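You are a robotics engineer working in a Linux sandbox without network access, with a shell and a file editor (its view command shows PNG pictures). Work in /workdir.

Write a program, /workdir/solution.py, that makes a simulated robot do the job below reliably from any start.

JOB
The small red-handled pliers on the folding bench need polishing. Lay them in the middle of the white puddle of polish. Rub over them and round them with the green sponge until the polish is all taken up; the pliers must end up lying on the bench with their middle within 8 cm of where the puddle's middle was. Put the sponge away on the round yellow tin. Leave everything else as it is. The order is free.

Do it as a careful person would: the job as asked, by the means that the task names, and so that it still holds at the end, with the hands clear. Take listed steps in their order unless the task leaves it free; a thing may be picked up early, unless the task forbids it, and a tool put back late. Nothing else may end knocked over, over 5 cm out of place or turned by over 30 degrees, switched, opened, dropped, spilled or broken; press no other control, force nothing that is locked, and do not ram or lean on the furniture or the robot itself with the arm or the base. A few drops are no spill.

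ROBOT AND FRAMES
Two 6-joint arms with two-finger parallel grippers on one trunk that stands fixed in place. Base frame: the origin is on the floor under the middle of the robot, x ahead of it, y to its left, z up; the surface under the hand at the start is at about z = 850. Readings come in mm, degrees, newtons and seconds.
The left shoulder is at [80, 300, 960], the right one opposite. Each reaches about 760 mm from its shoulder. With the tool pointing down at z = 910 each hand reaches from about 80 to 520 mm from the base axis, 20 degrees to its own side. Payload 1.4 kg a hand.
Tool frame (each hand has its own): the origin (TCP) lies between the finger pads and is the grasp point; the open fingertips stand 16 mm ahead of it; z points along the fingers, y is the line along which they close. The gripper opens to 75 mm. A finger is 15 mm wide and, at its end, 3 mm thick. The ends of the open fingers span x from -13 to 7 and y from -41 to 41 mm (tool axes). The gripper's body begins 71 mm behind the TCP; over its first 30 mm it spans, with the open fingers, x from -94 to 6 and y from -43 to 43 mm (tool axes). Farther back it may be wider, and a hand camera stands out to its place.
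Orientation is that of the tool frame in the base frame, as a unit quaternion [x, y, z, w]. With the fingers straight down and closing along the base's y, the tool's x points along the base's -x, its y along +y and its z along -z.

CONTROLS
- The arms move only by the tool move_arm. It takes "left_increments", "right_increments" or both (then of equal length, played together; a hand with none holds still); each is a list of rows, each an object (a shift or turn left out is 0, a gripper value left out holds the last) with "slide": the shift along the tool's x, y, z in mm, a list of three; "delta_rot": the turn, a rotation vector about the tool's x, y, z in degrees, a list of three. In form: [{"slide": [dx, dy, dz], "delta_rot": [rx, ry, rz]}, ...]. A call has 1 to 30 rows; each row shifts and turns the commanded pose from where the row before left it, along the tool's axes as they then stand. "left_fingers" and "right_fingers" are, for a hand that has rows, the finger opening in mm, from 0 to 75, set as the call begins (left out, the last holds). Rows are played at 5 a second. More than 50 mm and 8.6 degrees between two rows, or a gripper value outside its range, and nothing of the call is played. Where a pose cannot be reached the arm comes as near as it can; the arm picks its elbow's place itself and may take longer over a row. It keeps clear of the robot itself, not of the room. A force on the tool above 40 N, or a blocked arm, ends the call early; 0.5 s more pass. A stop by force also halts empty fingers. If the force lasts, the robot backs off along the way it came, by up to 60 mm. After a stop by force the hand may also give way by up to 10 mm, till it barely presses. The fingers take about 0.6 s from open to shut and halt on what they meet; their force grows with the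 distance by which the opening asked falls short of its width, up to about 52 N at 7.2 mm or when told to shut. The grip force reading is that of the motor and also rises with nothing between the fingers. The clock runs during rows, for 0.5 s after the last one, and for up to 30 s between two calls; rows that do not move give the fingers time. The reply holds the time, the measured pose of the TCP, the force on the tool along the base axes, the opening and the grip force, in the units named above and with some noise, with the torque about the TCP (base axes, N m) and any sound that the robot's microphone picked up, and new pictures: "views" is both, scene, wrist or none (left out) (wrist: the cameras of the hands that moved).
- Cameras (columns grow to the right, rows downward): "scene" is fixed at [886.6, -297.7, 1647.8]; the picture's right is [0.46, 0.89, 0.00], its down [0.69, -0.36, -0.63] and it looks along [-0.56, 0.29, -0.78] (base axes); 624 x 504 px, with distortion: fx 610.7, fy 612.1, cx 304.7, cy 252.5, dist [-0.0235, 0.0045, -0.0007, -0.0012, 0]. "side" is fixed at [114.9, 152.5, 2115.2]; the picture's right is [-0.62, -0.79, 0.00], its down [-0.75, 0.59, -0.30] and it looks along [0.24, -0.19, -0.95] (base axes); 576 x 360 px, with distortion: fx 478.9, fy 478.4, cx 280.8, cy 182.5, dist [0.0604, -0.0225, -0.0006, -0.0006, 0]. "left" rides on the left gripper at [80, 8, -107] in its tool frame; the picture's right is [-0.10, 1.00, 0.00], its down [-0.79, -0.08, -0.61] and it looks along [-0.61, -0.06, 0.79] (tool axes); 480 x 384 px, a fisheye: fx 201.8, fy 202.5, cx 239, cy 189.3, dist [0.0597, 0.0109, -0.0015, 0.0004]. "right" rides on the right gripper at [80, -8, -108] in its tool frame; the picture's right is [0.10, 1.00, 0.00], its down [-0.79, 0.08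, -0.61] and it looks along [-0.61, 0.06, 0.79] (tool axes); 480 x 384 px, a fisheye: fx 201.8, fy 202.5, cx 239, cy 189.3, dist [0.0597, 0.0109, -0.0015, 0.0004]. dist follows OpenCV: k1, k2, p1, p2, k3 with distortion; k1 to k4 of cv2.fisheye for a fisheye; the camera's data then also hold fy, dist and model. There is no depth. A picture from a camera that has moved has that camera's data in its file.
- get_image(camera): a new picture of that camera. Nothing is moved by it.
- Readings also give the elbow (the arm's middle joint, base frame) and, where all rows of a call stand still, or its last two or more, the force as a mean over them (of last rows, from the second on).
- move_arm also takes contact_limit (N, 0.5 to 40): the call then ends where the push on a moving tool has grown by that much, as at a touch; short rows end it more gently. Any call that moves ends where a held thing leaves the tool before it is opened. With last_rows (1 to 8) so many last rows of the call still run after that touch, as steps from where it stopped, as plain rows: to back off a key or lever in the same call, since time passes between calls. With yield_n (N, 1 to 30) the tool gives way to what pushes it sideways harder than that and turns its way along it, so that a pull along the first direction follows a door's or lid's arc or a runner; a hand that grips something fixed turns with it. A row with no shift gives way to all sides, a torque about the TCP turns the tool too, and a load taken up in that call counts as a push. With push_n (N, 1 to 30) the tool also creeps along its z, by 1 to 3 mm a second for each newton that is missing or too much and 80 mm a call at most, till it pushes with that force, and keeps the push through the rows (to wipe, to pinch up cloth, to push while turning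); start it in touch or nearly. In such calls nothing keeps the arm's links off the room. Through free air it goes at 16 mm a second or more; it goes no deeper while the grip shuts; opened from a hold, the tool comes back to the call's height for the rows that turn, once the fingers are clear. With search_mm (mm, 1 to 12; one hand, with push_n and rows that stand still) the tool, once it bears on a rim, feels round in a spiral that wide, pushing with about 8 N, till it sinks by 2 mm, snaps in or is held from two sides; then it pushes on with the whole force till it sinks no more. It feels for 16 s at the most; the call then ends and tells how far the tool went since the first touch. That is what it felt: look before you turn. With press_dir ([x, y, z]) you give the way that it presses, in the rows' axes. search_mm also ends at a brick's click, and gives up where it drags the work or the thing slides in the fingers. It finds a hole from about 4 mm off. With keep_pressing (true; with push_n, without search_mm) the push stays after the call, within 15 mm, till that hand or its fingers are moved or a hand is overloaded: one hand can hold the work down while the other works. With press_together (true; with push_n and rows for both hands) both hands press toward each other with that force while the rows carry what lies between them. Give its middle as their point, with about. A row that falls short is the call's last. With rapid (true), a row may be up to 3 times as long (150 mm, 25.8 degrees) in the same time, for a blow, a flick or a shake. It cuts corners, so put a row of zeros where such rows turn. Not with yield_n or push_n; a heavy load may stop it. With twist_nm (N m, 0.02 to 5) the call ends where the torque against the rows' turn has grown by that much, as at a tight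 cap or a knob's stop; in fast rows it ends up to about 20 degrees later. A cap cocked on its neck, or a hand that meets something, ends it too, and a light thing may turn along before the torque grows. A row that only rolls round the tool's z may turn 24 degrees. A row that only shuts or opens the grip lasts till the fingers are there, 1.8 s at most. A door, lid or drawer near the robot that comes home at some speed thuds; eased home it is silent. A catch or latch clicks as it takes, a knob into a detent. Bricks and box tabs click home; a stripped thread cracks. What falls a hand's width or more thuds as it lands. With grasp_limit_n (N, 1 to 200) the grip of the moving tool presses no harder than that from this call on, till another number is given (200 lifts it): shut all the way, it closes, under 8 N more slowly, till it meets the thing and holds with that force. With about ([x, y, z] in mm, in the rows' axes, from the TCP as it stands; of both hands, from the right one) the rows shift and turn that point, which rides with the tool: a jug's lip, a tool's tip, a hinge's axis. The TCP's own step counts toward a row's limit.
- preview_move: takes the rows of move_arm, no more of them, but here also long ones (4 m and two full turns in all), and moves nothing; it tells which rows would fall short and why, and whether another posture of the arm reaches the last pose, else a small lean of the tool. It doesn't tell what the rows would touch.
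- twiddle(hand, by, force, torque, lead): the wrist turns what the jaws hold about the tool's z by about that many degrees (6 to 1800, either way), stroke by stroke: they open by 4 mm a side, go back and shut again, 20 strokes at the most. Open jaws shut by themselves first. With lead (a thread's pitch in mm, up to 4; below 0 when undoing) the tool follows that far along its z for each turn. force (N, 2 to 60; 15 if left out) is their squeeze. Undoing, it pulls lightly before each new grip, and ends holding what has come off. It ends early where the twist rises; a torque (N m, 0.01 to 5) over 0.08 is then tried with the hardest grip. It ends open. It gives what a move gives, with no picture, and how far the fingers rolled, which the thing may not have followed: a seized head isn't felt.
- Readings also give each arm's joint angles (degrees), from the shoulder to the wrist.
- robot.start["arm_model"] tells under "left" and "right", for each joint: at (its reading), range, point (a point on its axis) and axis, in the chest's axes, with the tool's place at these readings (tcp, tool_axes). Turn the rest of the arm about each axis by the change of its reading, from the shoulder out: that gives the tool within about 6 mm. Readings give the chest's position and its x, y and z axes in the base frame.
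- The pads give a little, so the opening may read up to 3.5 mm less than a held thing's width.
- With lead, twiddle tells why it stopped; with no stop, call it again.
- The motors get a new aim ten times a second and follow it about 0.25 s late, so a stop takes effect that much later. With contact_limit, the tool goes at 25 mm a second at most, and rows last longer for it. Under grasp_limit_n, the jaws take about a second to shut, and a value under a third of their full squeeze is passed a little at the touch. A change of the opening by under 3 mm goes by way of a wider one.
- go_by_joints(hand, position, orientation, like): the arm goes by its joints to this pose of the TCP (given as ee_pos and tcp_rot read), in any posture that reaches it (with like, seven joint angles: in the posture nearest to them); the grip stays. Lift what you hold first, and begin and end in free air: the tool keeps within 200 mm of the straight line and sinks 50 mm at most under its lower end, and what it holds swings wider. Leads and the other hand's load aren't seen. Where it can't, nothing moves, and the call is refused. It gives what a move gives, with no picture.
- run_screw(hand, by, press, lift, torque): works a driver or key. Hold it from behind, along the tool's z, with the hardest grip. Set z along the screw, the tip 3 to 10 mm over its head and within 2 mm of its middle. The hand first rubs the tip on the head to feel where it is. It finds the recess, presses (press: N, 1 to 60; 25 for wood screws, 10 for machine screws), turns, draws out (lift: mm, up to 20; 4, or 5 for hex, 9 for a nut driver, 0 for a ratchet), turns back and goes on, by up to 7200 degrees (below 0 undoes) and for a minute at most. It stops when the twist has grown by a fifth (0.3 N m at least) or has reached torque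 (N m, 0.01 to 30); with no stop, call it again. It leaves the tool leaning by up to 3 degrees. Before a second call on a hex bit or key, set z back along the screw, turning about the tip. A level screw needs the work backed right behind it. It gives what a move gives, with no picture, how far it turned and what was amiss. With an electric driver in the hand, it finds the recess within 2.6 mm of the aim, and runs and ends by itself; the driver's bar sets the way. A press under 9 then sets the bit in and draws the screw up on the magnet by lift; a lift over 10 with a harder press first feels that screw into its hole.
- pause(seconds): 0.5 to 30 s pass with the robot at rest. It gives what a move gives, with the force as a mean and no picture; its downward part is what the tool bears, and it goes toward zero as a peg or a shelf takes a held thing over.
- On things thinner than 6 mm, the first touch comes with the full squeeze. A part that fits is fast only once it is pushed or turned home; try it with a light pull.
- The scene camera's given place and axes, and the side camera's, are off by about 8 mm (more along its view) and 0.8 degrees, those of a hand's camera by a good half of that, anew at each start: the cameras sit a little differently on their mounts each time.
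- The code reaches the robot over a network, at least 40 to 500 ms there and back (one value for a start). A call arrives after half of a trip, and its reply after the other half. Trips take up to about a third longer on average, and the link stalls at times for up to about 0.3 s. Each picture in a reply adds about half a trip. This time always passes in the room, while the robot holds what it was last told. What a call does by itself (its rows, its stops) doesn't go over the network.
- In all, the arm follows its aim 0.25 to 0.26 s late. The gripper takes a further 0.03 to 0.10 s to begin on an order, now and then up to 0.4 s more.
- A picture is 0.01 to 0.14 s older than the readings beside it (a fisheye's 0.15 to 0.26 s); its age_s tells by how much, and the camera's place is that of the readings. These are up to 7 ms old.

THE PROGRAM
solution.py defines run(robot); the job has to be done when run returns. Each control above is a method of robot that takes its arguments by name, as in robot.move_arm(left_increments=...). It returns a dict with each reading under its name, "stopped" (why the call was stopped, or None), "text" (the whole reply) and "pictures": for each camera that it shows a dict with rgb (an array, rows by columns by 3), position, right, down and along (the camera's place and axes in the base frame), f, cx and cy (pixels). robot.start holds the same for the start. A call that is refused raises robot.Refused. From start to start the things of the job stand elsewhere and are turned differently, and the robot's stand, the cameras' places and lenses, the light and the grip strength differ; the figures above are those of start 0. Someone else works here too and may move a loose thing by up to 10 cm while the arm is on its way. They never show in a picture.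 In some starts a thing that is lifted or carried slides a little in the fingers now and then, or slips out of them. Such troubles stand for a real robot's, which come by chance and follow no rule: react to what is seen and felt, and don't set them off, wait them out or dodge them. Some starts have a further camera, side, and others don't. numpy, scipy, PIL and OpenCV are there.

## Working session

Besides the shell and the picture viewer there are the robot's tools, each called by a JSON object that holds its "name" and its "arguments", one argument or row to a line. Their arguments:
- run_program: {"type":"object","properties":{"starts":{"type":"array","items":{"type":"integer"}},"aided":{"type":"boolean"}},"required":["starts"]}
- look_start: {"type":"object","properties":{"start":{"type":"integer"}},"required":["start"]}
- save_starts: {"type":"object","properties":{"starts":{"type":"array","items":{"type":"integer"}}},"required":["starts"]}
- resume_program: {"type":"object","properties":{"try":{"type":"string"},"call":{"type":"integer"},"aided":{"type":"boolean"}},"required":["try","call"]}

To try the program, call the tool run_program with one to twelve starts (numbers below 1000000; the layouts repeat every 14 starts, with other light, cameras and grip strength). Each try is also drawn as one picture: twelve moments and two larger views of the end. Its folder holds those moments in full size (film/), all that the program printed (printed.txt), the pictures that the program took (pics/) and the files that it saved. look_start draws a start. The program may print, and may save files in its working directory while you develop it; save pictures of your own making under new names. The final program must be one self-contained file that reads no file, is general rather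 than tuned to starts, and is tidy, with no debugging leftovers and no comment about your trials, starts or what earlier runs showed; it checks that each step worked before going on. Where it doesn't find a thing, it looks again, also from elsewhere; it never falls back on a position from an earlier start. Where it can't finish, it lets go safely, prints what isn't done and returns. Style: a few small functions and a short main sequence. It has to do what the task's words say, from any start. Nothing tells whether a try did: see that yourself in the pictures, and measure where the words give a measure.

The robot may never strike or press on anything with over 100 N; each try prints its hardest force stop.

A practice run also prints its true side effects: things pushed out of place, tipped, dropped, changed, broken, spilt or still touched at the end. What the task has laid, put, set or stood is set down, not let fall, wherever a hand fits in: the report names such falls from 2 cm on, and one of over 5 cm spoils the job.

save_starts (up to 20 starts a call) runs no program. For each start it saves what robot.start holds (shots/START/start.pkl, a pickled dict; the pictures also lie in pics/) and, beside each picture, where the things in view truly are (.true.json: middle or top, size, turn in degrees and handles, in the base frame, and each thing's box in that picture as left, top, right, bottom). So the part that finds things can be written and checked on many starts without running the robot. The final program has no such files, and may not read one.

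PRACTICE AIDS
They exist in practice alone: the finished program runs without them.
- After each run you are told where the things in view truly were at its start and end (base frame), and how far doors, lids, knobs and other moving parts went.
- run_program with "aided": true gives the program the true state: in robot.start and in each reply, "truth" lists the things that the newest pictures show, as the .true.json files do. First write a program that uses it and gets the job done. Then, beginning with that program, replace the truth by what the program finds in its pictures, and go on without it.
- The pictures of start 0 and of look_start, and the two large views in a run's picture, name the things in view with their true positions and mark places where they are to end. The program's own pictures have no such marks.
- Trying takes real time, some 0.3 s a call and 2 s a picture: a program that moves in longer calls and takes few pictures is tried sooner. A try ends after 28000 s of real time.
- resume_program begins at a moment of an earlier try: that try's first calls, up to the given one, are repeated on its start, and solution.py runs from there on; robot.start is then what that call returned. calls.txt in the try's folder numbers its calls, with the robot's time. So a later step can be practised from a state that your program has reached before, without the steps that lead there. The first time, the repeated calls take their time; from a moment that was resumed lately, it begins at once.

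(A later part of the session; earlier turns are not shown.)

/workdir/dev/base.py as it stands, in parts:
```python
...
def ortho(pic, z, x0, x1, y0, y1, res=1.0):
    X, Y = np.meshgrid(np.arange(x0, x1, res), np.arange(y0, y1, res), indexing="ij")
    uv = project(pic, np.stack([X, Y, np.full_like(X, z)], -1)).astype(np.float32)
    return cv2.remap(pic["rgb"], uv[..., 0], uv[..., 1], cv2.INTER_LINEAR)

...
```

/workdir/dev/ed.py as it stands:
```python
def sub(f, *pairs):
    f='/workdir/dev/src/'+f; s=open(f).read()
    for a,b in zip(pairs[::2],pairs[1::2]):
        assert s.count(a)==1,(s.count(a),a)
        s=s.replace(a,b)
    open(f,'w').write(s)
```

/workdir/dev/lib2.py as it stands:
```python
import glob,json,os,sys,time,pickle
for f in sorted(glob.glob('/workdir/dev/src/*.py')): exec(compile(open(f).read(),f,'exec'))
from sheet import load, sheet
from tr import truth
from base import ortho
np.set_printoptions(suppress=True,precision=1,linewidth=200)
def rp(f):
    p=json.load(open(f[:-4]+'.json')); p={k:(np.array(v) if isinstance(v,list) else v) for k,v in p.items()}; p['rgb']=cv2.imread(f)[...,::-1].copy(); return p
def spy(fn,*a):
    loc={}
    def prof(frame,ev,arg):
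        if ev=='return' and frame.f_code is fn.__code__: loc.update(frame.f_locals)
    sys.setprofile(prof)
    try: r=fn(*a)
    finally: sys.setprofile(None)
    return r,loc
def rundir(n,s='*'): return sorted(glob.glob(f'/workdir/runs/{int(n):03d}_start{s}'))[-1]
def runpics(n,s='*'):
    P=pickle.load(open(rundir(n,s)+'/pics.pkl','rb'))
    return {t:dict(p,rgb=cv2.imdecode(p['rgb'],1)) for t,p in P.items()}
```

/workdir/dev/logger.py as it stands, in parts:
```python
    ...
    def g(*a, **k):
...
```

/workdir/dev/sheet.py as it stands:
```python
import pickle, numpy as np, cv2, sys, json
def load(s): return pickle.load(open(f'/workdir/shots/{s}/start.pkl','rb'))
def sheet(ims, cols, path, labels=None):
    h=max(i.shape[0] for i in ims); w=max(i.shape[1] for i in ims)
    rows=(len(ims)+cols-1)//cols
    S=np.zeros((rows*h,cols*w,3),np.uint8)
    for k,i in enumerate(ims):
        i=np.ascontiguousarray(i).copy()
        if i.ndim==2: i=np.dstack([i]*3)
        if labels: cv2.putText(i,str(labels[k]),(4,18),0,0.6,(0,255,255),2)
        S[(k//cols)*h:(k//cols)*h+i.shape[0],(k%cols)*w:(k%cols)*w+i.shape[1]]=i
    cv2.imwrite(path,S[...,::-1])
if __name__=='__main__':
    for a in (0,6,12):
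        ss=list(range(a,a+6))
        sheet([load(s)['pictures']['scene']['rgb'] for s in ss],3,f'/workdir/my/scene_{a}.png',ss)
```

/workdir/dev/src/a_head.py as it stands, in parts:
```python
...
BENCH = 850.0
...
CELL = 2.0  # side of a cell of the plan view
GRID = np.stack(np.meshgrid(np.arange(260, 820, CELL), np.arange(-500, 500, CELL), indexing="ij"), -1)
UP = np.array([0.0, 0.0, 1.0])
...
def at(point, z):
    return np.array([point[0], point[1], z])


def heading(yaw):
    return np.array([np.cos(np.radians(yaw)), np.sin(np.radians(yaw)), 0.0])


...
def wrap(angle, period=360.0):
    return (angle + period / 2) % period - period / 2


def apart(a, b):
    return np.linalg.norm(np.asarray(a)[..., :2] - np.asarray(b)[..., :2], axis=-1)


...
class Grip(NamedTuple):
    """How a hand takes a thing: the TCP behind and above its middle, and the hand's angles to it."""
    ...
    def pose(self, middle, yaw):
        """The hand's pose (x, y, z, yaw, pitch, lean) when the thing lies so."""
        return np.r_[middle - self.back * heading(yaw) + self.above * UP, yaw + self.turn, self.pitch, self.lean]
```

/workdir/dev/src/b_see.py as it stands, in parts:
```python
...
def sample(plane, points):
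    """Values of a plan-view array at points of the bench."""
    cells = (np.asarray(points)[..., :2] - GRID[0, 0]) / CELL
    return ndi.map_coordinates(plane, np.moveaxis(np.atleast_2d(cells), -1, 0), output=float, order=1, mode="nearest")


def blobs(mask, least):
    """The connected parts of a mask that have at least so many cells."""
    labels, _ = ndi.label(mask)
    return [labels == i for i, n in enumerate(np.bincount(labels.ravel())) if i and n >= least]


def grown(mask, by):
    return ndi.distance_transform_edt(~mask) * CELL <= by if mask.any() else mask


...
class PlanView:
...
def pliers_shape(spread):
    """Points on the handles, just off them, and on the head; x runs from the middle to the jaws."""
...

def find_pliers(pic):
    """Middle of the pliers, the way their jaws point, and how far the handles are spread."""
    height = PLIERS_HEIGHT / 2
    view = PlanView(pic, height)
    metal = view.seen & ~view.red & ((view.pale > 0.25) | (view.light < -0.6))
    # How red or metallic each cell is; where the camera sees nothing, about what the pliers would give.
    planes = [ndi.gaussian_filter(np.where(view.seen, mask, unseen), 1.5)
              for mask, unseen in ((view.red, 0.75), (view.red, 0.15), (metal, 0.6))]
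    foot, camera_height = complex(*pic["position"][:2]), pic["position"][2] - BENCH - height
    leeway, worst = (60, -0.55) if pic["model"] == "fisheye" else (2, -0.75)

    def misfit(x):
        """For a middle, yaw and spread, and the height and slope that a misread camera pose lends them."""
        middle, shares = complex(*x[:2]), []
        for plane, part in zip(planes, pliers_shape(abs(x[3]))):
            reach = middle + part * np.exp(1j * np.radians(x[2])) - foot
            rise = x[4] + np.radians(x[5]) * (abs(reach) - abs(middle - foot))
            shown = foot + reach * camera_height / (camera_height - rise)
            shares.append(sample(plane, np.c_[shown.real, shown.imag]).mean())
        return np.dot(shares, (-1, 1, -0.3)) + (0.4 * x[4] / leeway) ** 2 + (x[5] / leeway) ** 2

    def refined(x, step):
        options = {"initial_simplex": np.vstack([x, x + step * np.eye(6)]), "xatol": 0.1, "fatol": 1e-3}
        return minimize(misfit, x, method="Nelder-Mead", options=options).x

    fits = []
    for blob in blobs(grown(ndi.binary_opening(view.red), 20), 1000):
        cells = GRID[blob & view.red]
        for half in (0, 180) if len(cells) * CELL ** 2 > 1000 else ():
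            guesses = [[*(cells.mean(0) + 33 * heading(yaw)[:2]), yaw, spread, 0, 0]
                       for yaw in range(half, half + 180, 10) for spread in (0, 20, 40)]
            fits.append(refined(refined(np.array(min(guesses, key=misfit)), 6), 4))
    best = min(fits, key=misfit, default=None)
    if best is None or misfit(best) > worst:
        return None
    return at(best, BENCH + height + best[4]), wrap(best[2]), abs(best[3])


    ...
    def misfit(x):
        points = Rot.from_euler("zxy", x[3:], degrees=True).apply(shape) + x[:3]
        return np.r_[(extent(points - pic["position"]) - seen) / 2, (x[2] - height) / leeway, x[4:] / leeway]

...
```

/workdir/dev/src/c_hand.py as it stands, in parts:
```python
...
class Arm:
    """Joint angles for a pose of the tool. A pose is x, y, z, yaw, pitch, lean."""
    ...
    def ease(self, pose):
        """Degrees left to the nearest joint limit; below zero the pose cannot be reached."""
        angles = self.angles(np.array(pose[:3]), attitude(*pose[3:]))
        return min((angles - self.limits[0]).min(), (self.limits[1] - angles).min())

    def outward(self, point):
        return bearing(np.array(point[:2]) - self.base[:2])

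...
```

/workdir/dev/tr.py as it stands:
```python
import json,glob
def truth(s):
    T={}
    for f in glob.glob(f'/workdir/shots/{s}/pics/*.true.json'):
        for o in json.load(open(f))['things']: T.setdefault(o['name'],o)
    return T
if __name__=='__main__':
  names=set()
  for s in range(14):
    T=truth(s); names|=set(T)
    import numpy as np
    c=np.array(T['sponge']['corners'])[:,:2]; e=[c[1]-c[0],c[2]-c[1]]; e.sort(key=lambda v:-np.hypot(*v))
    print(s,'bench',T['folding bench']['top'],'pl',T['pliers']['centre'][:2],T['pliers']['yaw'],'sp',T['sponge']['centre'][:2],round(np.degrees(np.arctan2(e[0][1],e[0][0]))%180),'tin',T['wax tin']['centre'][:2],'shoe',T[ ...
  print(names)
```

View /workdir/my/a.png

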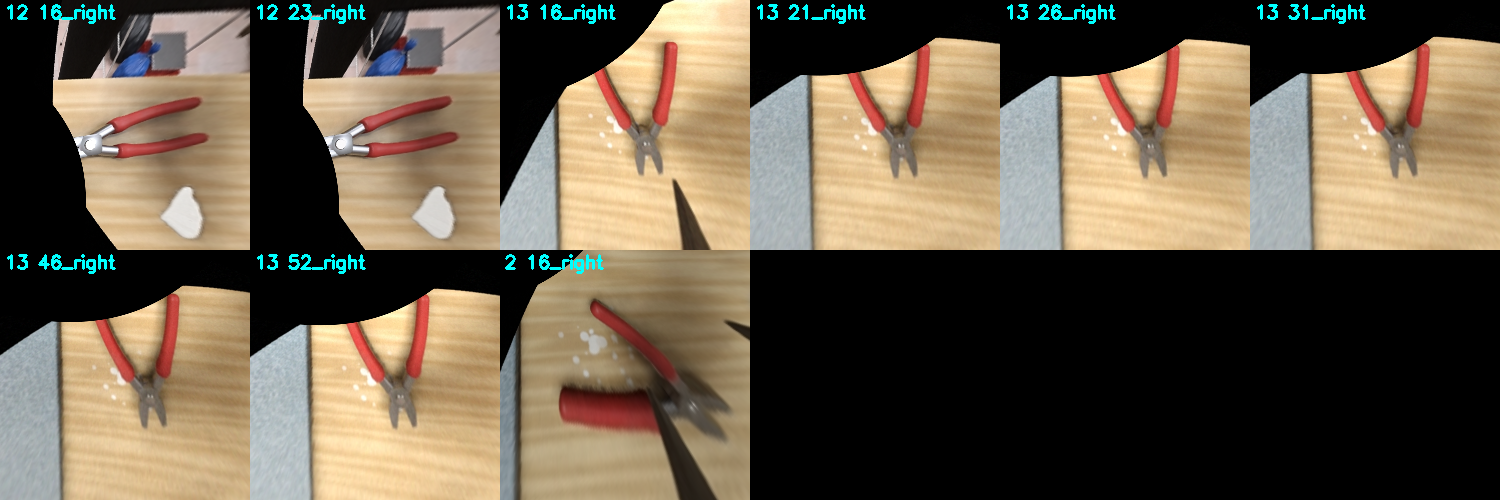

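```bash
cd /workdir/dev; cp -r src src_v2; cat > /tmp/e.py <<'EOF'
from ed import sub
sub('b_see.py',
'''def find_pliers(pic):
    """Middle of the pliers, the way their jaws point, and how far the handles are spread."""
''','''def guess_pliers(red, expected):
    """Groups of rough guesses at middle, yaw and spread: round the expected ones, or else for each red patch."""
    if expected:
        (x, y, _), yaw, spread = expected
        steps = range(-40, 41, 8)
        return [[(x + dx, y + dy, yaw + turn, spread) for dx, dy in product(steps, steps)] for turn in (-5, 5)]
    patches = (GRID[blob & red] for blob in blobs(grown(ndi.binary_opening(red), 20), 1000))
    return [[(*(cells.mean(0) + 33 * heading(yaw)[:2]), yaw, spread)
             for yaw, spread in product(range(half, half + 180, 10), (0, 20, 40))]
            for cells in patches if len(cells) * CELL ** 2 > 1000 for half in (0, 180)]


def find_pliers(pic, expected=None):
    """Middle of the pliers, the way their jaws point, and how far the handles are spread."""
''',
'''    # How red or metallic each cell is; where the camera sees nothing, about what the pliers would give.
    planes = [ndi.gaussian_filter(np.where(view.seen, mask, unseen), 1.5)
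              for mask, unseen in ((view.red, 0.75), (view.red, 0.15), (metal, 0.6))]
''','''    # How red or metallic each cell is; where the camera sees nothing, a little less than the pliers would give.
    planes = [ndi.gaussian_filter(np.where(view.seen, mask, unseen), 1.5)
              for mask, unseen in ((view.red, 0.65), (view.red, 0.15), (metal, 0.55))]
''',
'''    fits = []
    for blob in blobs(grown(ndi.binary_opening(view.red), 20), 1000):
        cells = GRID[blob & view.red]
        for half in (0, 180) if len(cells) * CELL ** 2 > 1000 else ():
            guesses = [[*(cells.mean(0) + 33 * heading(yaw)[:2]), yaw, spread, 0, 0]
                       for yaw in range(half, half + 180, 10) for spread in (0, 20, 40)]
            fits.append(refined(refined(np.array(min(guesses, key=misfit)), 6), 4))
    best = min(fits, key=misfit, default=None)
    if best is None or misfit(best) > worst:
''','''    guesses = (min(np.pad(group, ((0, 0), (0, 2))), key=misfit) for group in guess_pliers(view.red, expected))
    best = min((refined(refined(guess, 6), 4) for guess in guesses), key=misfit, default=None)
    if best is None or misfit(best) > worst or not sample(view.seen, best)[0]:
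''')
EOF
PYTHONPATH=. python3 /tmp/e.py
cat > t_wr.py <<'EOF'
from lib2 import *
import re
ims=[];lab=[];S=[]; t0=time.time(); D=[]
num=lambda s:np.array(re.findall(r'-?\d+\.?\d*',s),float)
for d in [d for n in sys.argv[1:] for d in sorted(glob.glob(f'/workdir/runs/{int(n):03d}_start*'))]:
    s=int(d.split('start')[1]); n=d.split('/')[-1][:3]; P=runpics(n,s); t=None; c=0
    for l in open(d+'/log.txt'):
        if m:=re.search(r'plan_pliers (.*?) ->',l): v=num(m[1]); t=(v[:3],v[3],v[4])
        if m:=re.search(r'find_pliers <(\d+_(right|left))>.*-> (.*)',l):
            c+=1
            if c>7: break
            p=P[m[1]]; r,v=spy(find_pliers,p,t); b=v['best']; sc=-v['misfit'](b) if b is not None else 0; S.append(sc)
            o=num(m[3])
            if r is not None and len(o): D.append(np.linalg.norm(o[:3]-r[0]))
            if r is None or sc<0.75 or abs(wrap(r[1]-t[1]))>8 or apart(r[0],t[0])>32 or abs(r[2]-t[2])>5:
                print(n,s,m[1],'%.2f'%sc,r is not None,b,t,o)
                im=ortho(p,858,t[0][0]-150,t[0][0]+150,t[0][1]-150,t[0][1]+150,1.2); ims.append(im); lab.append(f'{s} {m[1]}')
print(len(S),np.percentile(S,[0,5,25,50,100]).round(2).tolist(),np.percentile(D,[50,75,85,95]),time.time()-t0)
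if ims: sheet(ims[:12],6,'/workdir/my/a.png',lab[:12])
EOF
python3 t_wr.py 16 13
```

```text
016 13 16_right 0.42 False [ 528.6 -264.4   23.7   -1.4   14.8    7. ] (array([ 530.8, -215.3,  858. ]), np.float64(35.5), np.float64(0.4)) [ 425.9 -297.6  864.3 -118.    63.5]
016 13 21_right 0.75 True [ 500.4 -270.8    7.8   21.9    3.7   -2.3] (array([ 517.4, -269.1,  858. ]), np.float64(10.0), np.float64(27.8)) [ 435.3 -298.3  864.4 -128.7   42. ]
016 13 31_right 0.77 True [ 501.3 -270.8    8.1   21.4    3.3   -3.4] (array([ 517.4, -269.1,  858. ]), np.float64(10.0), np.float64(27.8)) [ 432.8 -297.5  863.7 -124.7   49.1]
016 13 46_right 0.79 True [ 502.3 -271.5    8.3   18.9    4.2   -8.9] (array([ 516.6, -269.8,  858. ]), np.float64(9.7), np.float64(26.5)) [ 430.5 -299.2  864.8 -124.1   49.2]
016 13 52_right 0.78 True [ 502.7 -271.4    7.8   20.5    3.1   -6.3] (array([ 517.4, -269.1,  858. ]), np.float64(9.9), np.float64(27.8)) [ 430.6 -297.   864.  -120.7   56.4]
016 2 16_right 0.62 True [ 550.9 -169.9   36.9    0.    14.1   -7.1] (array([ 556.1, -181.1,  858. ]), np.float64(38.9), np.float64(0.0)) []
016 2 21_right 0.95 True [ 588.3 -204.2   70.5   20.2    9.1   -6.2] (array([ 616.1, -202.2,  858. ]), np.float64(66.5), np.float64(26.7)) [ 612.6 -212.7  868.8   69.3   18.8]
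016 2 23_right 1.01 True [ 585.5 -208.1   70.8   12.8   13.5   -9.9] (array([ 616.1, -202.2,  858. ]), np.float64(66.5), np.float64(26.7)) [ 613.5 -205.7  861.5   70.5   11.3]
016 2 44_right 1.07 True [548.2 -13.9 -10.4  -0.   10.5   1.6] (array([581.1, -23.1, 858. ]), np.float64(-13.5), np.float64(0.0)) [575.5  -5.6 853.5 -10.4   0. ]
016 2 46_right 1.06 True [543.3 -12.1 -10.9  -0.   12.1   2.9] (array([581.1, -23.1, 858. ]), np.float64(-13.5), np.float64(0.0)) [575.9 -21.5 859.9 -10.8   0. ]
016 2 176_right 1.06 True [521.1 -79.2   1.4  -0.    9.8   1.6] (array([555. , -86.2, 858. ]), np.float64(-1.5), np.float64(0.0)) [559.9 -90.2 855.6   1.1   0. ]Traceback (most recent call last):
  File "/workdir/dev/t_wr.py", line 8, in <module>
    if m:=re.search(r'plan_pliers (.*?) ->',l): v=num(m[1]); t=(v[:3],v[3],v[4])
                                                                      ~^^^
IndexError: index 3 is out of bounds for axis 0 with size 0
```

```bash
cd /workdir/dev; python3 t_wr.py 16 | cut -c1-70; cat > t_one.py <<'EOF'
from lib2 import *
ims=[]
for s,k,t in ((13,'21_right',(np.array([517.,-269,858]),10,27.8)),(12,'16_right',(np.array([409.,-93,858]),-79,0)),(2,'21_right',(np.array([600.,-202,858]),66,27))):
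    p=runpics(16,s)[k]; r,v=spy(find_pliers,p,t); x=v['best']; print(x,v['misfit'](x))
    view=v['view']; im=np.dstack([view.red*255,v['metal']*120,(~view.seen)*120]).astype(np.uint8)
    im=cv2.resize(im,None,fx=4,fy=4,interpolation=0)
    middle=complex(*x[:2]); foot=v['foot']; ch=v['camera_height']
    for part,col in zip(pliers_shape(abs(x[3])),((255,255,255),(0,255,255),(255,255,0))):
        reach = middle + part * np.exp(1j * np.radians(x[2])) - foot
        rise = x[4] + np.radians(x[5]) * (abs(reach) - abs(middle - foot))
        shown = foot + reach * ch / (ch - rise)
        for q in shown: cv2.circle(im,(int((q.imag+500)*2+2),int((q.real-260)*2+2)),2,col,-1)
    a,b=int((t[0][0]-260)*2),int((t[0][1]+500)*2)
    ims.append(im[a-220:a+220,b-220:b+220])
sheet(ims,3,'/workdir/my/a.png')
EOF
python3 t_one.py
```

```text
016 13 16_right 0.42 False [ 528.6 -264.4   23.7   -1.4   14.8    7. ]
016 13 21_right 0.75 True [ 500.4 -270.8    7.8   21.9    3.7   -2.3] 
016 13 31_right 0.77 True [ 501.3 -270.8    8.1   21.4    3.3   -3.4] 
016 13 46_right 0.79 True [ 502.3 -271.5    8.3   18.9    4.2   -8.9] 
016 13 52_right 0.78 True [ 502.7 -271.4    7.8   20.5    3.1   -6.3] 
016 2 16_right 0.62 True [ 550.9 -169.9   36.9    0.    14.1   -7.1] (
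016 2 21_right 0.95 True [ 588.3 -204.2   70.5   20.2    9.1   -6.2] (
016 2 23_right 1.01 True [ 585.5 -208.1   70.8   12.8   13.5   -9.9] (
016 2 44_right 1.07 True [548.2 -13.9 -10.4  -0.   10.5   1.6] (array(
016 2 46_right 1.06 True [543.3 -12.1 -10.9  -0.   12.1   2.9] (array(
016 2 176_right 1.06 True [521.1 -79.2   1.4  -0.    9.8   1.6] (array
48 [0.42, 0.75, 0.95, 0.99, 1.11] [17.7 25.8 33.5 73.2] 26.41908264160
[ 500.3 -270.8    7.8   21.9    3.8   -2.3] -0.7519667892274134
[422.6 -93.9 -77.5  -0.    6.3  -1.1] -1.0089749854518315
[ 588.6 -203.6   70.3   19.8    9.    -6.9] -0.951776475730049
```

View /workdir/my/a.png

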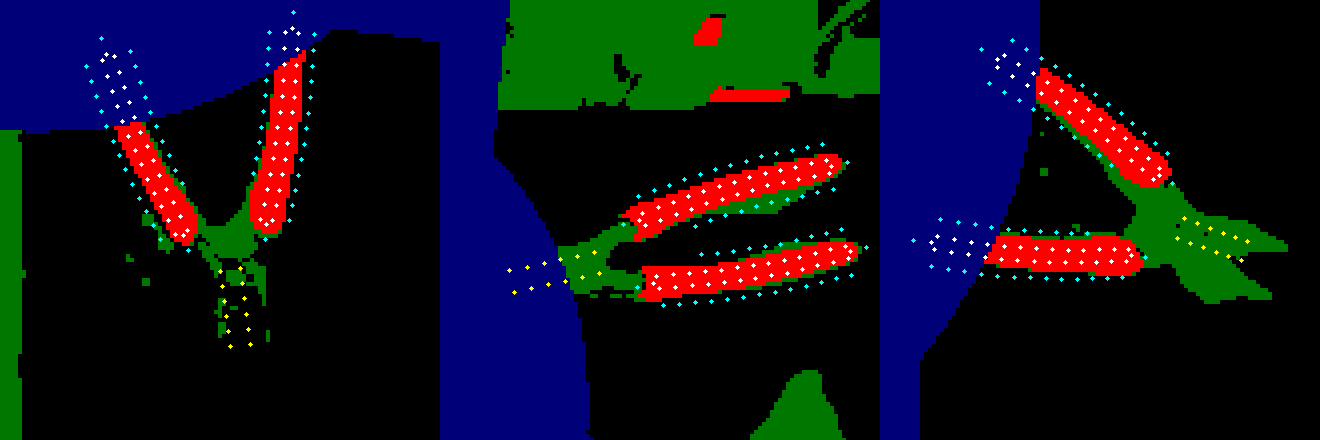

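```bash
cd /workdir/dev; grep -n "leeway, worst" src/b_see.py; cat > t_reach2.py <<'EOF'
from lib2 import *
st=load(0)
L,R=Arm(st,'left'),Arm(st,'right')
for n in (0,1,4,6,8,9,11,12):
    st=load(n); L,R=Arm(st,'left'),Arm(st,'right')
    P=at({0:(570,-160),8:(570,-10),9:(520,40)}.get(n,(520,-60) if n in (3,4,5,10,13) else (520,-10)),BENCH)
    print(n,'L base',L.base,'R base',R.base,'out %.0f %.0f'%(L.outward(P),R.outward(P)))
    for way in np.linspace(L.outward(P),R.outward(P),7)[:5]:
        ax=np.array([heading(way),heading(way+90)])
        def el(q,g): return int(L.ease(g.pose(P+np.array(q)@ax+16*UP,way)))
        def er(q): return int(max(R.ease(Grip(25,7,0,p).pose(P+np.array(q)@ax+20*UP,way)) for p in (0,10,20,30,40,45)))
        print('   way %4.0f'%way,*[[el(q,Grip(b,8,0,p)) for q in ((0,80),(0,0),(30,-20),(0,-60),(25,-60),(0,-85))] for b,p in ((6,35),(6,42),(20,49))],'holder',[er((0,a)) for a in (-75,0,45)])
EOF
python3 t_reach2.py
```

```text
187:    leeway, worst = (60, -0.55) if pic["model"] == "fisheye" else (2, -0.75)
0 L base [ 59.9 300.1 960.2] R base [  59.9 -299.9  960.2] out -42 15
   way  -42 [-54, -51, -68, -53, -67, -55] [-38, -35, -52, -37, -51, -38] [-1, 5, -28, 1, -27, -3] holder [52, 39, 14]
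   way  -32 [-47, -52, -71, -60, -74, -65] [-30, -36, -55, -44, -58, -49] [13, 2, -32, -22, -35, -26] holder [58, 50, 32]
   way  -23 [-41, -55, -75, -69, -81, -76] [-25, -39, -59, -54, -66, -61] [19, -11, -37, -32, -45, -40] holder [64, 56, 44]
   way  -13 [-37, -59, -79, -79, -90, -87] [-22, -45, -65, -65, -76, -74] [21, -24, -44, -45, -56, -55] holder [71, 63, 54]
   way   -4 [-36, -65, -85, -89, -99, -100] [-22, -52, -72, -77, -86, -88] [19, -34, -54, -60, -69, -71] holder [70, 68, 61]
1 L base [ 59.9 299.9 960. ] R base [  59.9 -300.1  960. ] out -34 32
   way  -34 [38, 41, 26, 39, 27, 38] [50, 53, 41, 52, 42, 50] [65, 68, 58, 66, 58, 65] holder [42, 16, -29]
   way  -23 [45, 40, 23, 32, 19, 27] [56, 52, 38, 45, 35, 41] [71, 67, 55, 60, 52, 57] holder [53, 35, 8]
   way  -12 [50, 37, 18, 22, 5, 12] [60, 49, 34, 36, 25, 29] [69, 63, 50, 51, 43, 45] holder [60, 48, 30]
   way   -1 [52, 32, 9, 5, -21, -21] [61, 44, 27, 23, 11, 10] [63, 57, 43, 40, 32, 30] holder [66, 57, 44]
   way   10 [52, 24, -6, -24, -32, -36] [60, 35, 16, 1, -21, -25] [54, 48, 33, 22, 14, 5] holder [70, 63, 54]
4 L base [ 60.2 300.2 960.2] R base [  60.2 -299.8  960.2] out -38 28
   way  -38 [23, 27, 5, 25, 7, 23] [39, 42, 27, 40, 28, 38] [55, 58, 47, 57, 47, 55] holder [44, 31, -3]
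   way  -27 [32, 26, -1, 15, -18, 7] [46, 40, 23, 32, 19, 27] [61, 57, 44, 50, 40, 46] holder [54, 46, 26]
   way  -16 [37, 22, -19, -4, -27, -23] [50, 37, 17, 21, 3, 10] [64, 53, 38, 40, 30, 33] holder [60, 53, 42]
   way   -5 [40, 15, -25, -27, -37, -37] [51, 30, 6, 0, -24, -24] [64, 46, 30, 26, 15, 13] holder [68, 60, 54]
   way    6 [40, 2, -32, -40, -48, -51] [50, 20, -20, -29, -36, -41] [54, 36, 17, 0, -21, -26] holder [69, 68, 63]
6 L base [ 59.9 299.9 960. ] R base [  59.9 -300.1  960. ] out -34 32
   way  -34 [38, 41, 26, 39, 27, 38] [50, 53, 41, 52, 42, 50] [65, 68, 58, 66, 58, 65] holder [42, 16, -30]
   way  -23 [45, 40, 23, 32, 19, 27] [56, 52, 38, 45, 35, 41] [71, 66, 55, 60, 52, 57] holder [53, 35, 8]
   way  -12 [50, 37, 18, 21, 5, 11] [60, 49, 34, 36, 25, 29] [69, 63, 50, 51, 43, 45] holder [60, 48, 30]
   way   -1 [52, 32, 9, 5, -21, -21] [61, 44, 27, 23, 11, 10] [63, 57, 43, 40, 32, 30] holder [66, 57, 44]
   way   10 [52, 24, -6, -24, -32, -36] [60, 35, 16, 1, -21, -25] [54, 48, 33, 22, 14, 4] holder [70, 62, 54]
8 L base [ 60.  299.9 960.1] R base [  60.  -300.1  960.1] out -31 30
   way  -31 [15, 19, -18, 17, -12, 14] [33, 36, 19, 34, 20, 32] [51, 54, 42, 52, 42, 51] holder [42, -18, -43]
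   way  -21 [25, 18, -21, 5, -24, -6] [40, 35, 15, 26, 10, 21] [57, 52, 39, 46, 35, 42] holder [51, 19, -25]
   way  -11 [31, 14, -25, -21, -33, -28] [44, 32, 8, 14, -18, 1] [60, 49, 33, 36, 25, 29] holder [57, 33, 10]
   way   -1 [34, 7, -30, -31, -42, -41] [46, 25, -6, -18, -28, -27] [61, 43, 26, 23, 10, 9] holder [59, 42, 28]
   way    9 [35, -13, -37, -43, -52, -54] [46, 15, -24, -31, -39, -42] [57, 34, 13, -3, -23, -27] holder [59, 48, 39]
9 L base [ 60.  299.8 960.2] R base [  60.  -300.2  960.2] out -29 36
   way  -29 [49, 51, 39, 50, 40, 48] [60, 62, 52, 61, 52, 59] [69, 67, 66, 68, 67, 69] holder [39, -19, -44]
   way  -18 [55, 51, 37, 44, 33, 40] [65, 61, 49, 55, 46, 51] [64, 68, 64, 69, 61, 65] holder [49, 21, -24]
   way   -7 [59, 48, 33, 35, 25, 28] [69, 58, 45, 47, 38, 41] [61, 67, 60, 61, 54, 55] holder [56, 36, 14]
   way    4 [61, 44, 27, 24, 12, 12] [68, 54, 40, 37, 28, 27] [61, 58, 54, 50, 44, 42] holder [63, 46, 32]
   way   15 [59, 38, 19, 8, -18, -22] [60, 47, 32, 22, 13, 5] [54, 50, 45, 36, 30, 24] holder [64, 53, 44]
11 L base [ 59.9 300.1 959.9] R base [  59.9 -299.9  959.9] out -34 32
   way  -34 [38, 41, 26, 39, 27, 38] [50, 53, 41, 52, 42, 50] [65, 68, 58, 66, 58, 65] holder [42, 16, -29]
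   way  -23 [45, 40, 23, 32, 19, 27] [56, 52, 38, 45, 35, 41] [71, 66, 55, 60, 52, 57] holder [53, 35, 8]
   way  -12 [50, 37, 18, 21, 5, 11] [60, 49, 34, 36, 25, 29] [69, 63, 50, 51, 43, 45] holder [60, 48, 30]
   way   -1 [52, 32, 9, 5, -21, -21] [61, 44, 27, 23, 11, 10] [63, 57, 43, 39, 32, 30] holder [66, 57, 44]
   way   10 [52, 24, -6, -24, -32, -36] [60, 35, 16, 1, -21, -25] [54, 48, 33, 22, 14, 4] holder [70, 63, 54]
12 L base [ 60.1 299.8 959.9] R base [  60.1 -300.2  959.9] out -34 32
   way  -34 [38, 41, 26, 39, 27, 38] [50, 53, 41, 52, 42, 50] [65, 68, 58, 66, 58, 65] holder [42, 16, -30]
   way  -23 [45, 40, 23, 32, 19, 27] [57, 52, 38, 45, 35, 41] [71, 67, 55, 60, 52, 57] holder [53, 35, 8]
   way  -12 [50, 37, 18, 22, 5, 12] [60, 49, 34, 36, 25, 29] [69, 63, 50, 52, 44, 46] holder [60, 48, 30]
   way   -1 [52, 32, 9, 5, -21, -21] [61, 44, 27, 23, 11, 10] [63, 57, 43, 40, 32, 30] holder [66, 57, 44]
   way   10 [52, 24, -6, -24, -32, -36] [60, 35, 16, 1, -21, -25] [54, 48, 33, 22, 14, 5] holder [70, 62, 54]
```

```bash
cd /workdir/dev; sed -i 's/leeway, worst = (60, -0.55)/leeway, worst = (60, -0.65)/' src/b_see.py; cat > t_wait.py <<'EOF'
from lib2 import *
ims=[];lab=[]
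for n in range(14):
    T=truth(n); P=load(n)['pictures']
    p=at({0:(570,-160),8:(570,-10),9:(520,40)}.get(n,(520,-60) if n in (3,4,5,10,13) else (520,-10)),BENCH)
    print(n,p[:2],{k:(np.array(v['centre'])-p).astype(int).tolist() for k,v in T.items() if k!='pliers' and apart(v['centre'],p)<420})
    im=ortho(P['side'],850,300,760,-250,480,0.42).copy(); 
    w=p+[-60,200,0]
    cv2.circle(im,(int((w[1]+250)*.42),int((w[0]-300)*.42)),22,(255,0,255),1)
    ims.append(im); lab.append(str(n))
sheet(ims,5,'/workdir/my/a.png',lab)
EOF
python3 t_wait.py
```

```text
Traceback (most recent call last):
  File "/workdir/dev/t_wait.py", line 6, in <module>
    print(n,p[:2],{k:(np.array(v['centre'])-p).astype(int).tolist() for k,v in T.items() if k!='pliers' and apart(v['centre'],p)<420})
                                                                                                                  ~^^^^^^^^^^
KeyError: 'centre'
```

View /workdir/my/a.png

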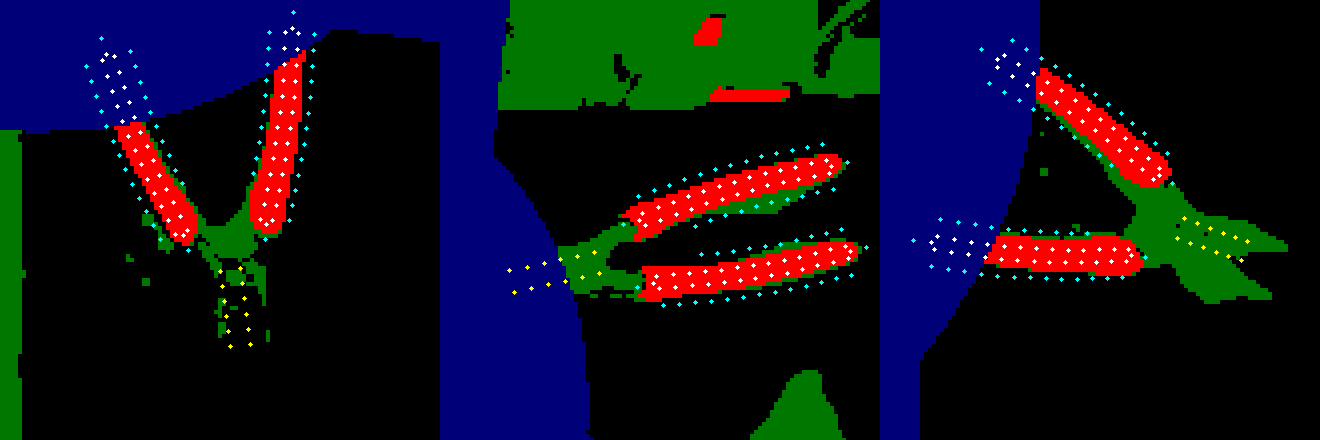

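```bash
cd /workdir/dev; sed -i "s/if k!='pliers' and apart/if k!='pliers' and 'centre' in v and apart/" t_wait.py; python3 t_wait.py
```

```text
0 [ 570. -160.] {'sponge': [-108, 253, 16], 'wax tin': [117, 178, 9], 'shoe dryer dial': [218, 315, 64]}
1 [520. -10.] {'sponge': [-46, 166, 16], 'wax tin': [74, 310, 9], 'shoe dryer dial': [218, 315, 64]}
2 [520. -10.] {'sponge': [-139, 107, 16], 'wax tin': [93, 254, 9], 'shoe dryer dial': [218, 315, 64]}
3 [520. -60.] {'sponge': [-87, 235, 16], 'wax tin': [93, 190, 9], 'shoe dryer dial': [218, 315, 64]}
4 [520. -60.] {'sponge': [-131, 221, 16], 'wax tin': [49, 179, 9], 'shoe dryer dial': [218, 315, 64]}
5 [520. -60.] {'sponge': [-89, 143, 16], 'wax tin': [-5, 260, 9], 'shoe dryer dial': [218, 315, 64]}
6 [520. -10.] {'sponge': [-125, 30, 16], 'wax tin': [25, 251, 9], 'shoe dryer dial': [218, 315, 64]}
7 [520. -10.] {'sponge': [-37, 149, 16], 'wax tin': [164, 141, 9], 'shoe dryer dial': [218, 315, 64]}
8 [570. -10.] {'sponge': [-134, 206, 16], 'wax tin': [0, 286, 9], 'shoe dryer dial': [218, 315, 64]}
9 [520.  40.] {'sponge': [-13, 169, 16], 'wax tin': [41, 299, 9], 'shoe dryer dial': [218, 315, 64]}
10 [520. -60.] {'sponge': [-111, 170, 16], 'wax tin': [162, 178, 9], 'shoe dryer dial': [218, 315, 64]}
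11 [520. -10.] {'sponge': [-58, 265, 16], 'wax tin': [116, 178, 9], 'shoe dryer dial': [218, 315, 64]}
12 [520. -10.] {'sponge': [-124, 199, 16], 'wax tin': [118, 205, 9], 'shoe dryer dial': [218, 315, 64]}
13 [520. -60.] {'sponge': [-96, 198, 16], 'wax tin': [168, 198, 9], 'shoe dryer dial': [218, 315, 64]}
```

View /workdir/my/a.png

```text
read_image /workdir/my/a.png failed: ret.returncode=1, ret.stderr=b'convert: the picture is 8695x3288 pixels; each side may be at most 4096\n'
```

```bash
cd /workdir/dev; sed -i "s/480,0.42)/480,1\/0.42)/; /print(n/d" t_wait.py; python3 t_wait.py
```

```text
(no output)
```

View /workdir/my/a.png

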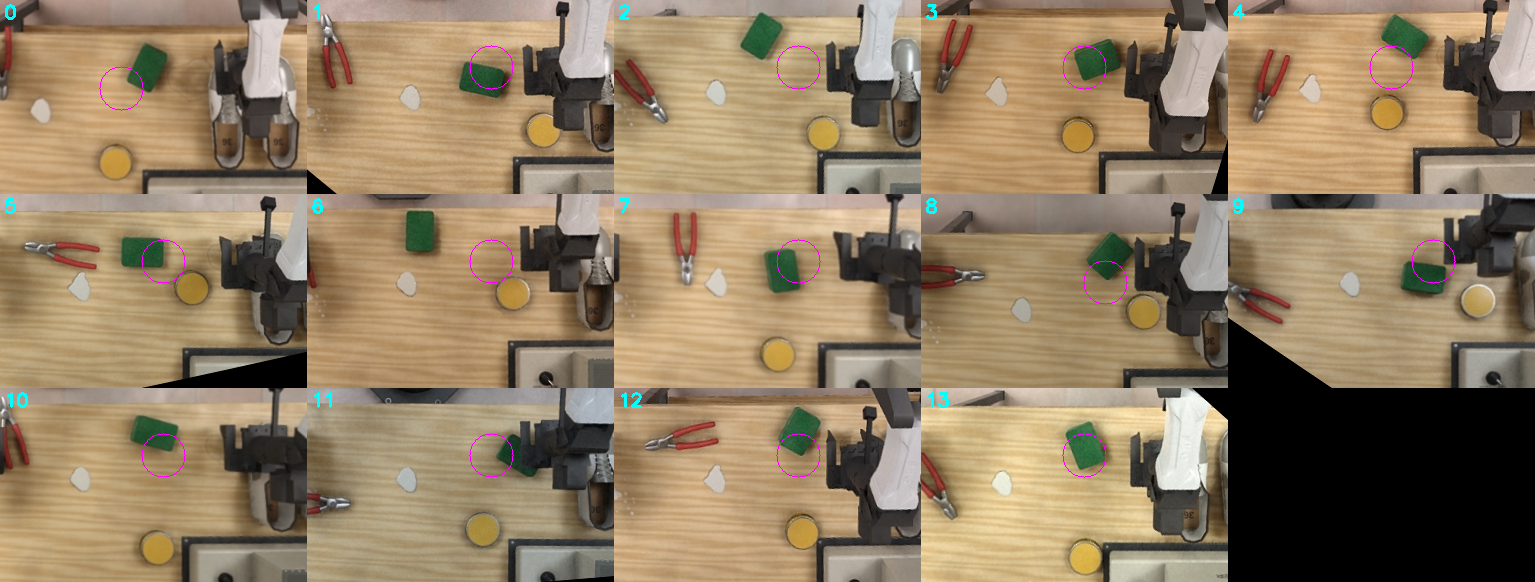

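```bash
cd /workdir/dev; cat > t_h.py <<'EOF'
from lib2 import *
import re
num=lambda s:np.array(re.findall(r'-?\d+\.?\d*',s),float)
for d in sorted(glob.glob(f'/workdir/runs/{int(sys.argv[1]):03d}_start*')):
    H=[]; z=None
    for l in open(d+'/log.txt'):
        if m:=re.search(r'TRUE sponge (.*)',l): z=num(m[1])
        if (m:=re.search(r'move left -> None \| aim \[(.*?)\] lag \[(.*?)\] w (\S+)',l)) and float(m[3])<40:
            a=num(m[1])
            if 905<a[2]<935: H.append((z[2]-866-(a[2]-875), z[3]-z[2]-16))
    if H: print(d[-12:],len(H),'real-nominal',np.percentile(H,[0,10,50,90,100],axis=0).T.round().tolist())
EOF
python3 t_h.py 16
```

```text
s/016_start0 48 real-nominal [[-20.0, -13.0, -5.0, 5.0, 9.0], [3.0, 3.0, 4.0, 4.0, 4.0]]
s/016_start1 25 real-nominal [[-33.0, -31.0, -19.0, -16.0, -13.0], [7.0, 7.0, 8.0, 8.0, 9.0]]
/016_start10 49 real-nominal [[-10.0, -7.0, 5.0, 13.0, 24.0], [7.0, 7.0, 8.0, 8.0, 9.0]]
/016_start11 25 real-nominal [[-11.0, -10.0, -4.0, 6.0, 7.0], [3.0, 3.0, 3.0, 3.0, 4.0]]
/016_start12 35 real-nominal [[-22.0, -11.0, -7.0, -3.0, 1.0], [4.0, 5.0, 5.0, 6.0, 7.0]]
/016_start13 21 real-nominal [[-19.0, -17.0, -4.0, 2.0, 7.0], [3.0, 4.0, 4.0, 5.0, 5.0]]
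s/016_start2 34 real-nominal [[-18.0, -15.0, -3.0, 1.0, 4.0], [2.0, 3.0, 3.0, 4.0, 4.0]]
s/016_start4 32 real-nominal [[-10.0, -6.0, 6.0, 10.0, 11.0], [4.0, 5.0, 5.0, 6.0, 6.0]]
s/016_start5 26 real-nominal [[-29.0, -26.0, -15.0, -10.0, -8.0], [6.0, 6.0, 7.0, 8.0, 8.0]]
s/016_start6 24 real-nominal [[-14.0, -12.0, 0.0, 6.0, 8.0], [3.0, 3.0, 3.0, 4.0, 4.0]]
```

```bash
cd /workdir/dev; cat > t_h.py <<'EOF'
from lib2 import *
import re
num=lambda s:np.array(re.findall(r'-?\d+\.?\d*',s),float)
for d in sorted(glob.glob(f'/workdir/runs/{int(sys.argv[1]):03d}_start*')):
    H=[]; z=None; C=[]
    for l in open(d+'/log.txt'):
        if m:=re.search(r'TRUE sponge (.*)',l): z=num(m[1])
        if (m:=re.search(r'touch_down left \[(.*?)\] 13 -> None \| aim \[(.*?)\] lag \[(.*?)\]',l)): C.append((num(m[1])[2],num(m[2])[2],num(m[2])[2]+num(m[3])[2],z[2]-866))
        if (m:=re.search(r'move left -> None \| aim \[(.*?)\] lag \[(.*?)\] w (\S+)',l)) and float(m[3])<40:
            a=num(m[1])
            if 905<a[2]<945: H.append((a[2],num(m[2])[2],z[2]-866))
    if not H or not C: continue
    H=np.array(H); c=np.median(C,0); q=lambda v:np.percentile(v,[0,10,50,90,100]).round().astype(int).tolist()
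    print(d[-8:],'nominal/aim/tcp/true at contact',c,'lag',q(H[:,1]),'real',q(H[:,2]),'real-read',q(H[:,2]-(H[:,0]+H[:,1]-c[2])),'real-(aim-contactaim)',q(H[:,2]-(H[:,0]-c[1])))
EOF
python3 t_h.py 16
```

```text
6_start0 nominal/aim/tcp/true at contact [875.8 854.8 878.5   2. ] lag [-15, -8, 0, 9, 13] real [31, 34, 40, 51, 56] real-read [-3, -2, 0, 1, 3] real-(aim-contactaim) [-40, -33, -25, -15, -11]
6_start1 nominal/aim/tcp/true at contact [882.3 866.3 885.9   1. ] lag [-17, -16, -4, 0, 2] real [20, 24, 31, 37, 39] real-read [-7, -6, -5, -2, -2] real-(aim-contactaim) [-42, -40, -28, -25, -22]
_start10 nominal/aim/tcp/true at contact [876.3 851.8 873.2   5. ] lag [-13, -11, 1, 8, 19] real [40, 44, 48, 61, 67] real-read [1, 2, 3, 3, 4] real-(aim-contactaim) [-34, -30, -18, -10, 1]
_start11 nominal/aim/tcp/true at contact [874.4 850.4 874.3   1. ] lag [-7, -6, 0, 10, 11] real [22, 33, 39, 53, 54] real-read [-6, -6, -5, -4, -4] real-(aim-contactaim) [-36, -35, -29, -19, -18]
_start12 nominal/aim/tcp/true at contact [873.2 857.2 871.9   0. ] lag [-18, -9, -3, 1, 3] real [24, 29, 36, 44, 49] real-read [-9, -8, -5, -5, -4] real-(aim-contactaim) [-40, -29, -25, -20, -17]
_start13 nominal/aim/tcp/true at contact [876.8 852.8 878.6   2. ] lag [-12, -11, 2, 8, 13] real [29, 34, 40, 51, 57] real-read [-3, -3, -2, -1, -1] real-(aim-contactaim) [-41, -39, -26, -20, -15]
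6_start2 nominal/aim/tcp/true at contact [874.6 855.3 874.7   1. ] lag [-14, -11, -2, 4, 4] real [24, 33, 39, 49, 50] real-read [-4, -3, -2, -1, 0] real-(aim-contactaim) [-37, -34, -22, -18, -15]
6_start4 nominal/aim/tcp/true at contact [874.  852.9 869.2   2. ] lag [-14, -12, -2, 5, 6] real [32, 39, 46, 56, 57] real-read [-3, -2, 0, 2, 3] real-(aim-contactaim) [-32, -28, -17, -12, -11]
6_start5 nominal/aim/tcp/true at contact [874.8 858.8 880.4   0. ] lag [-16, -13, -5, 0, 5] real [19, 20, 28, 36, 42] real-read [-9, -8, -6, -3, -2] real-(aim-contactaim) [-45, -42, -32, -26, -24]
6_start6 nominal/aim/tcp/true at contact [875.5 852.4 873.1   1. ] lag [-11, -8, 2, 8, 9] real [34, 36, 42, 54, 56] real-read [-6, -6, -4, -3, -3] real-(aim-contactaim) [-37, -35, -23, -17, -15]
```

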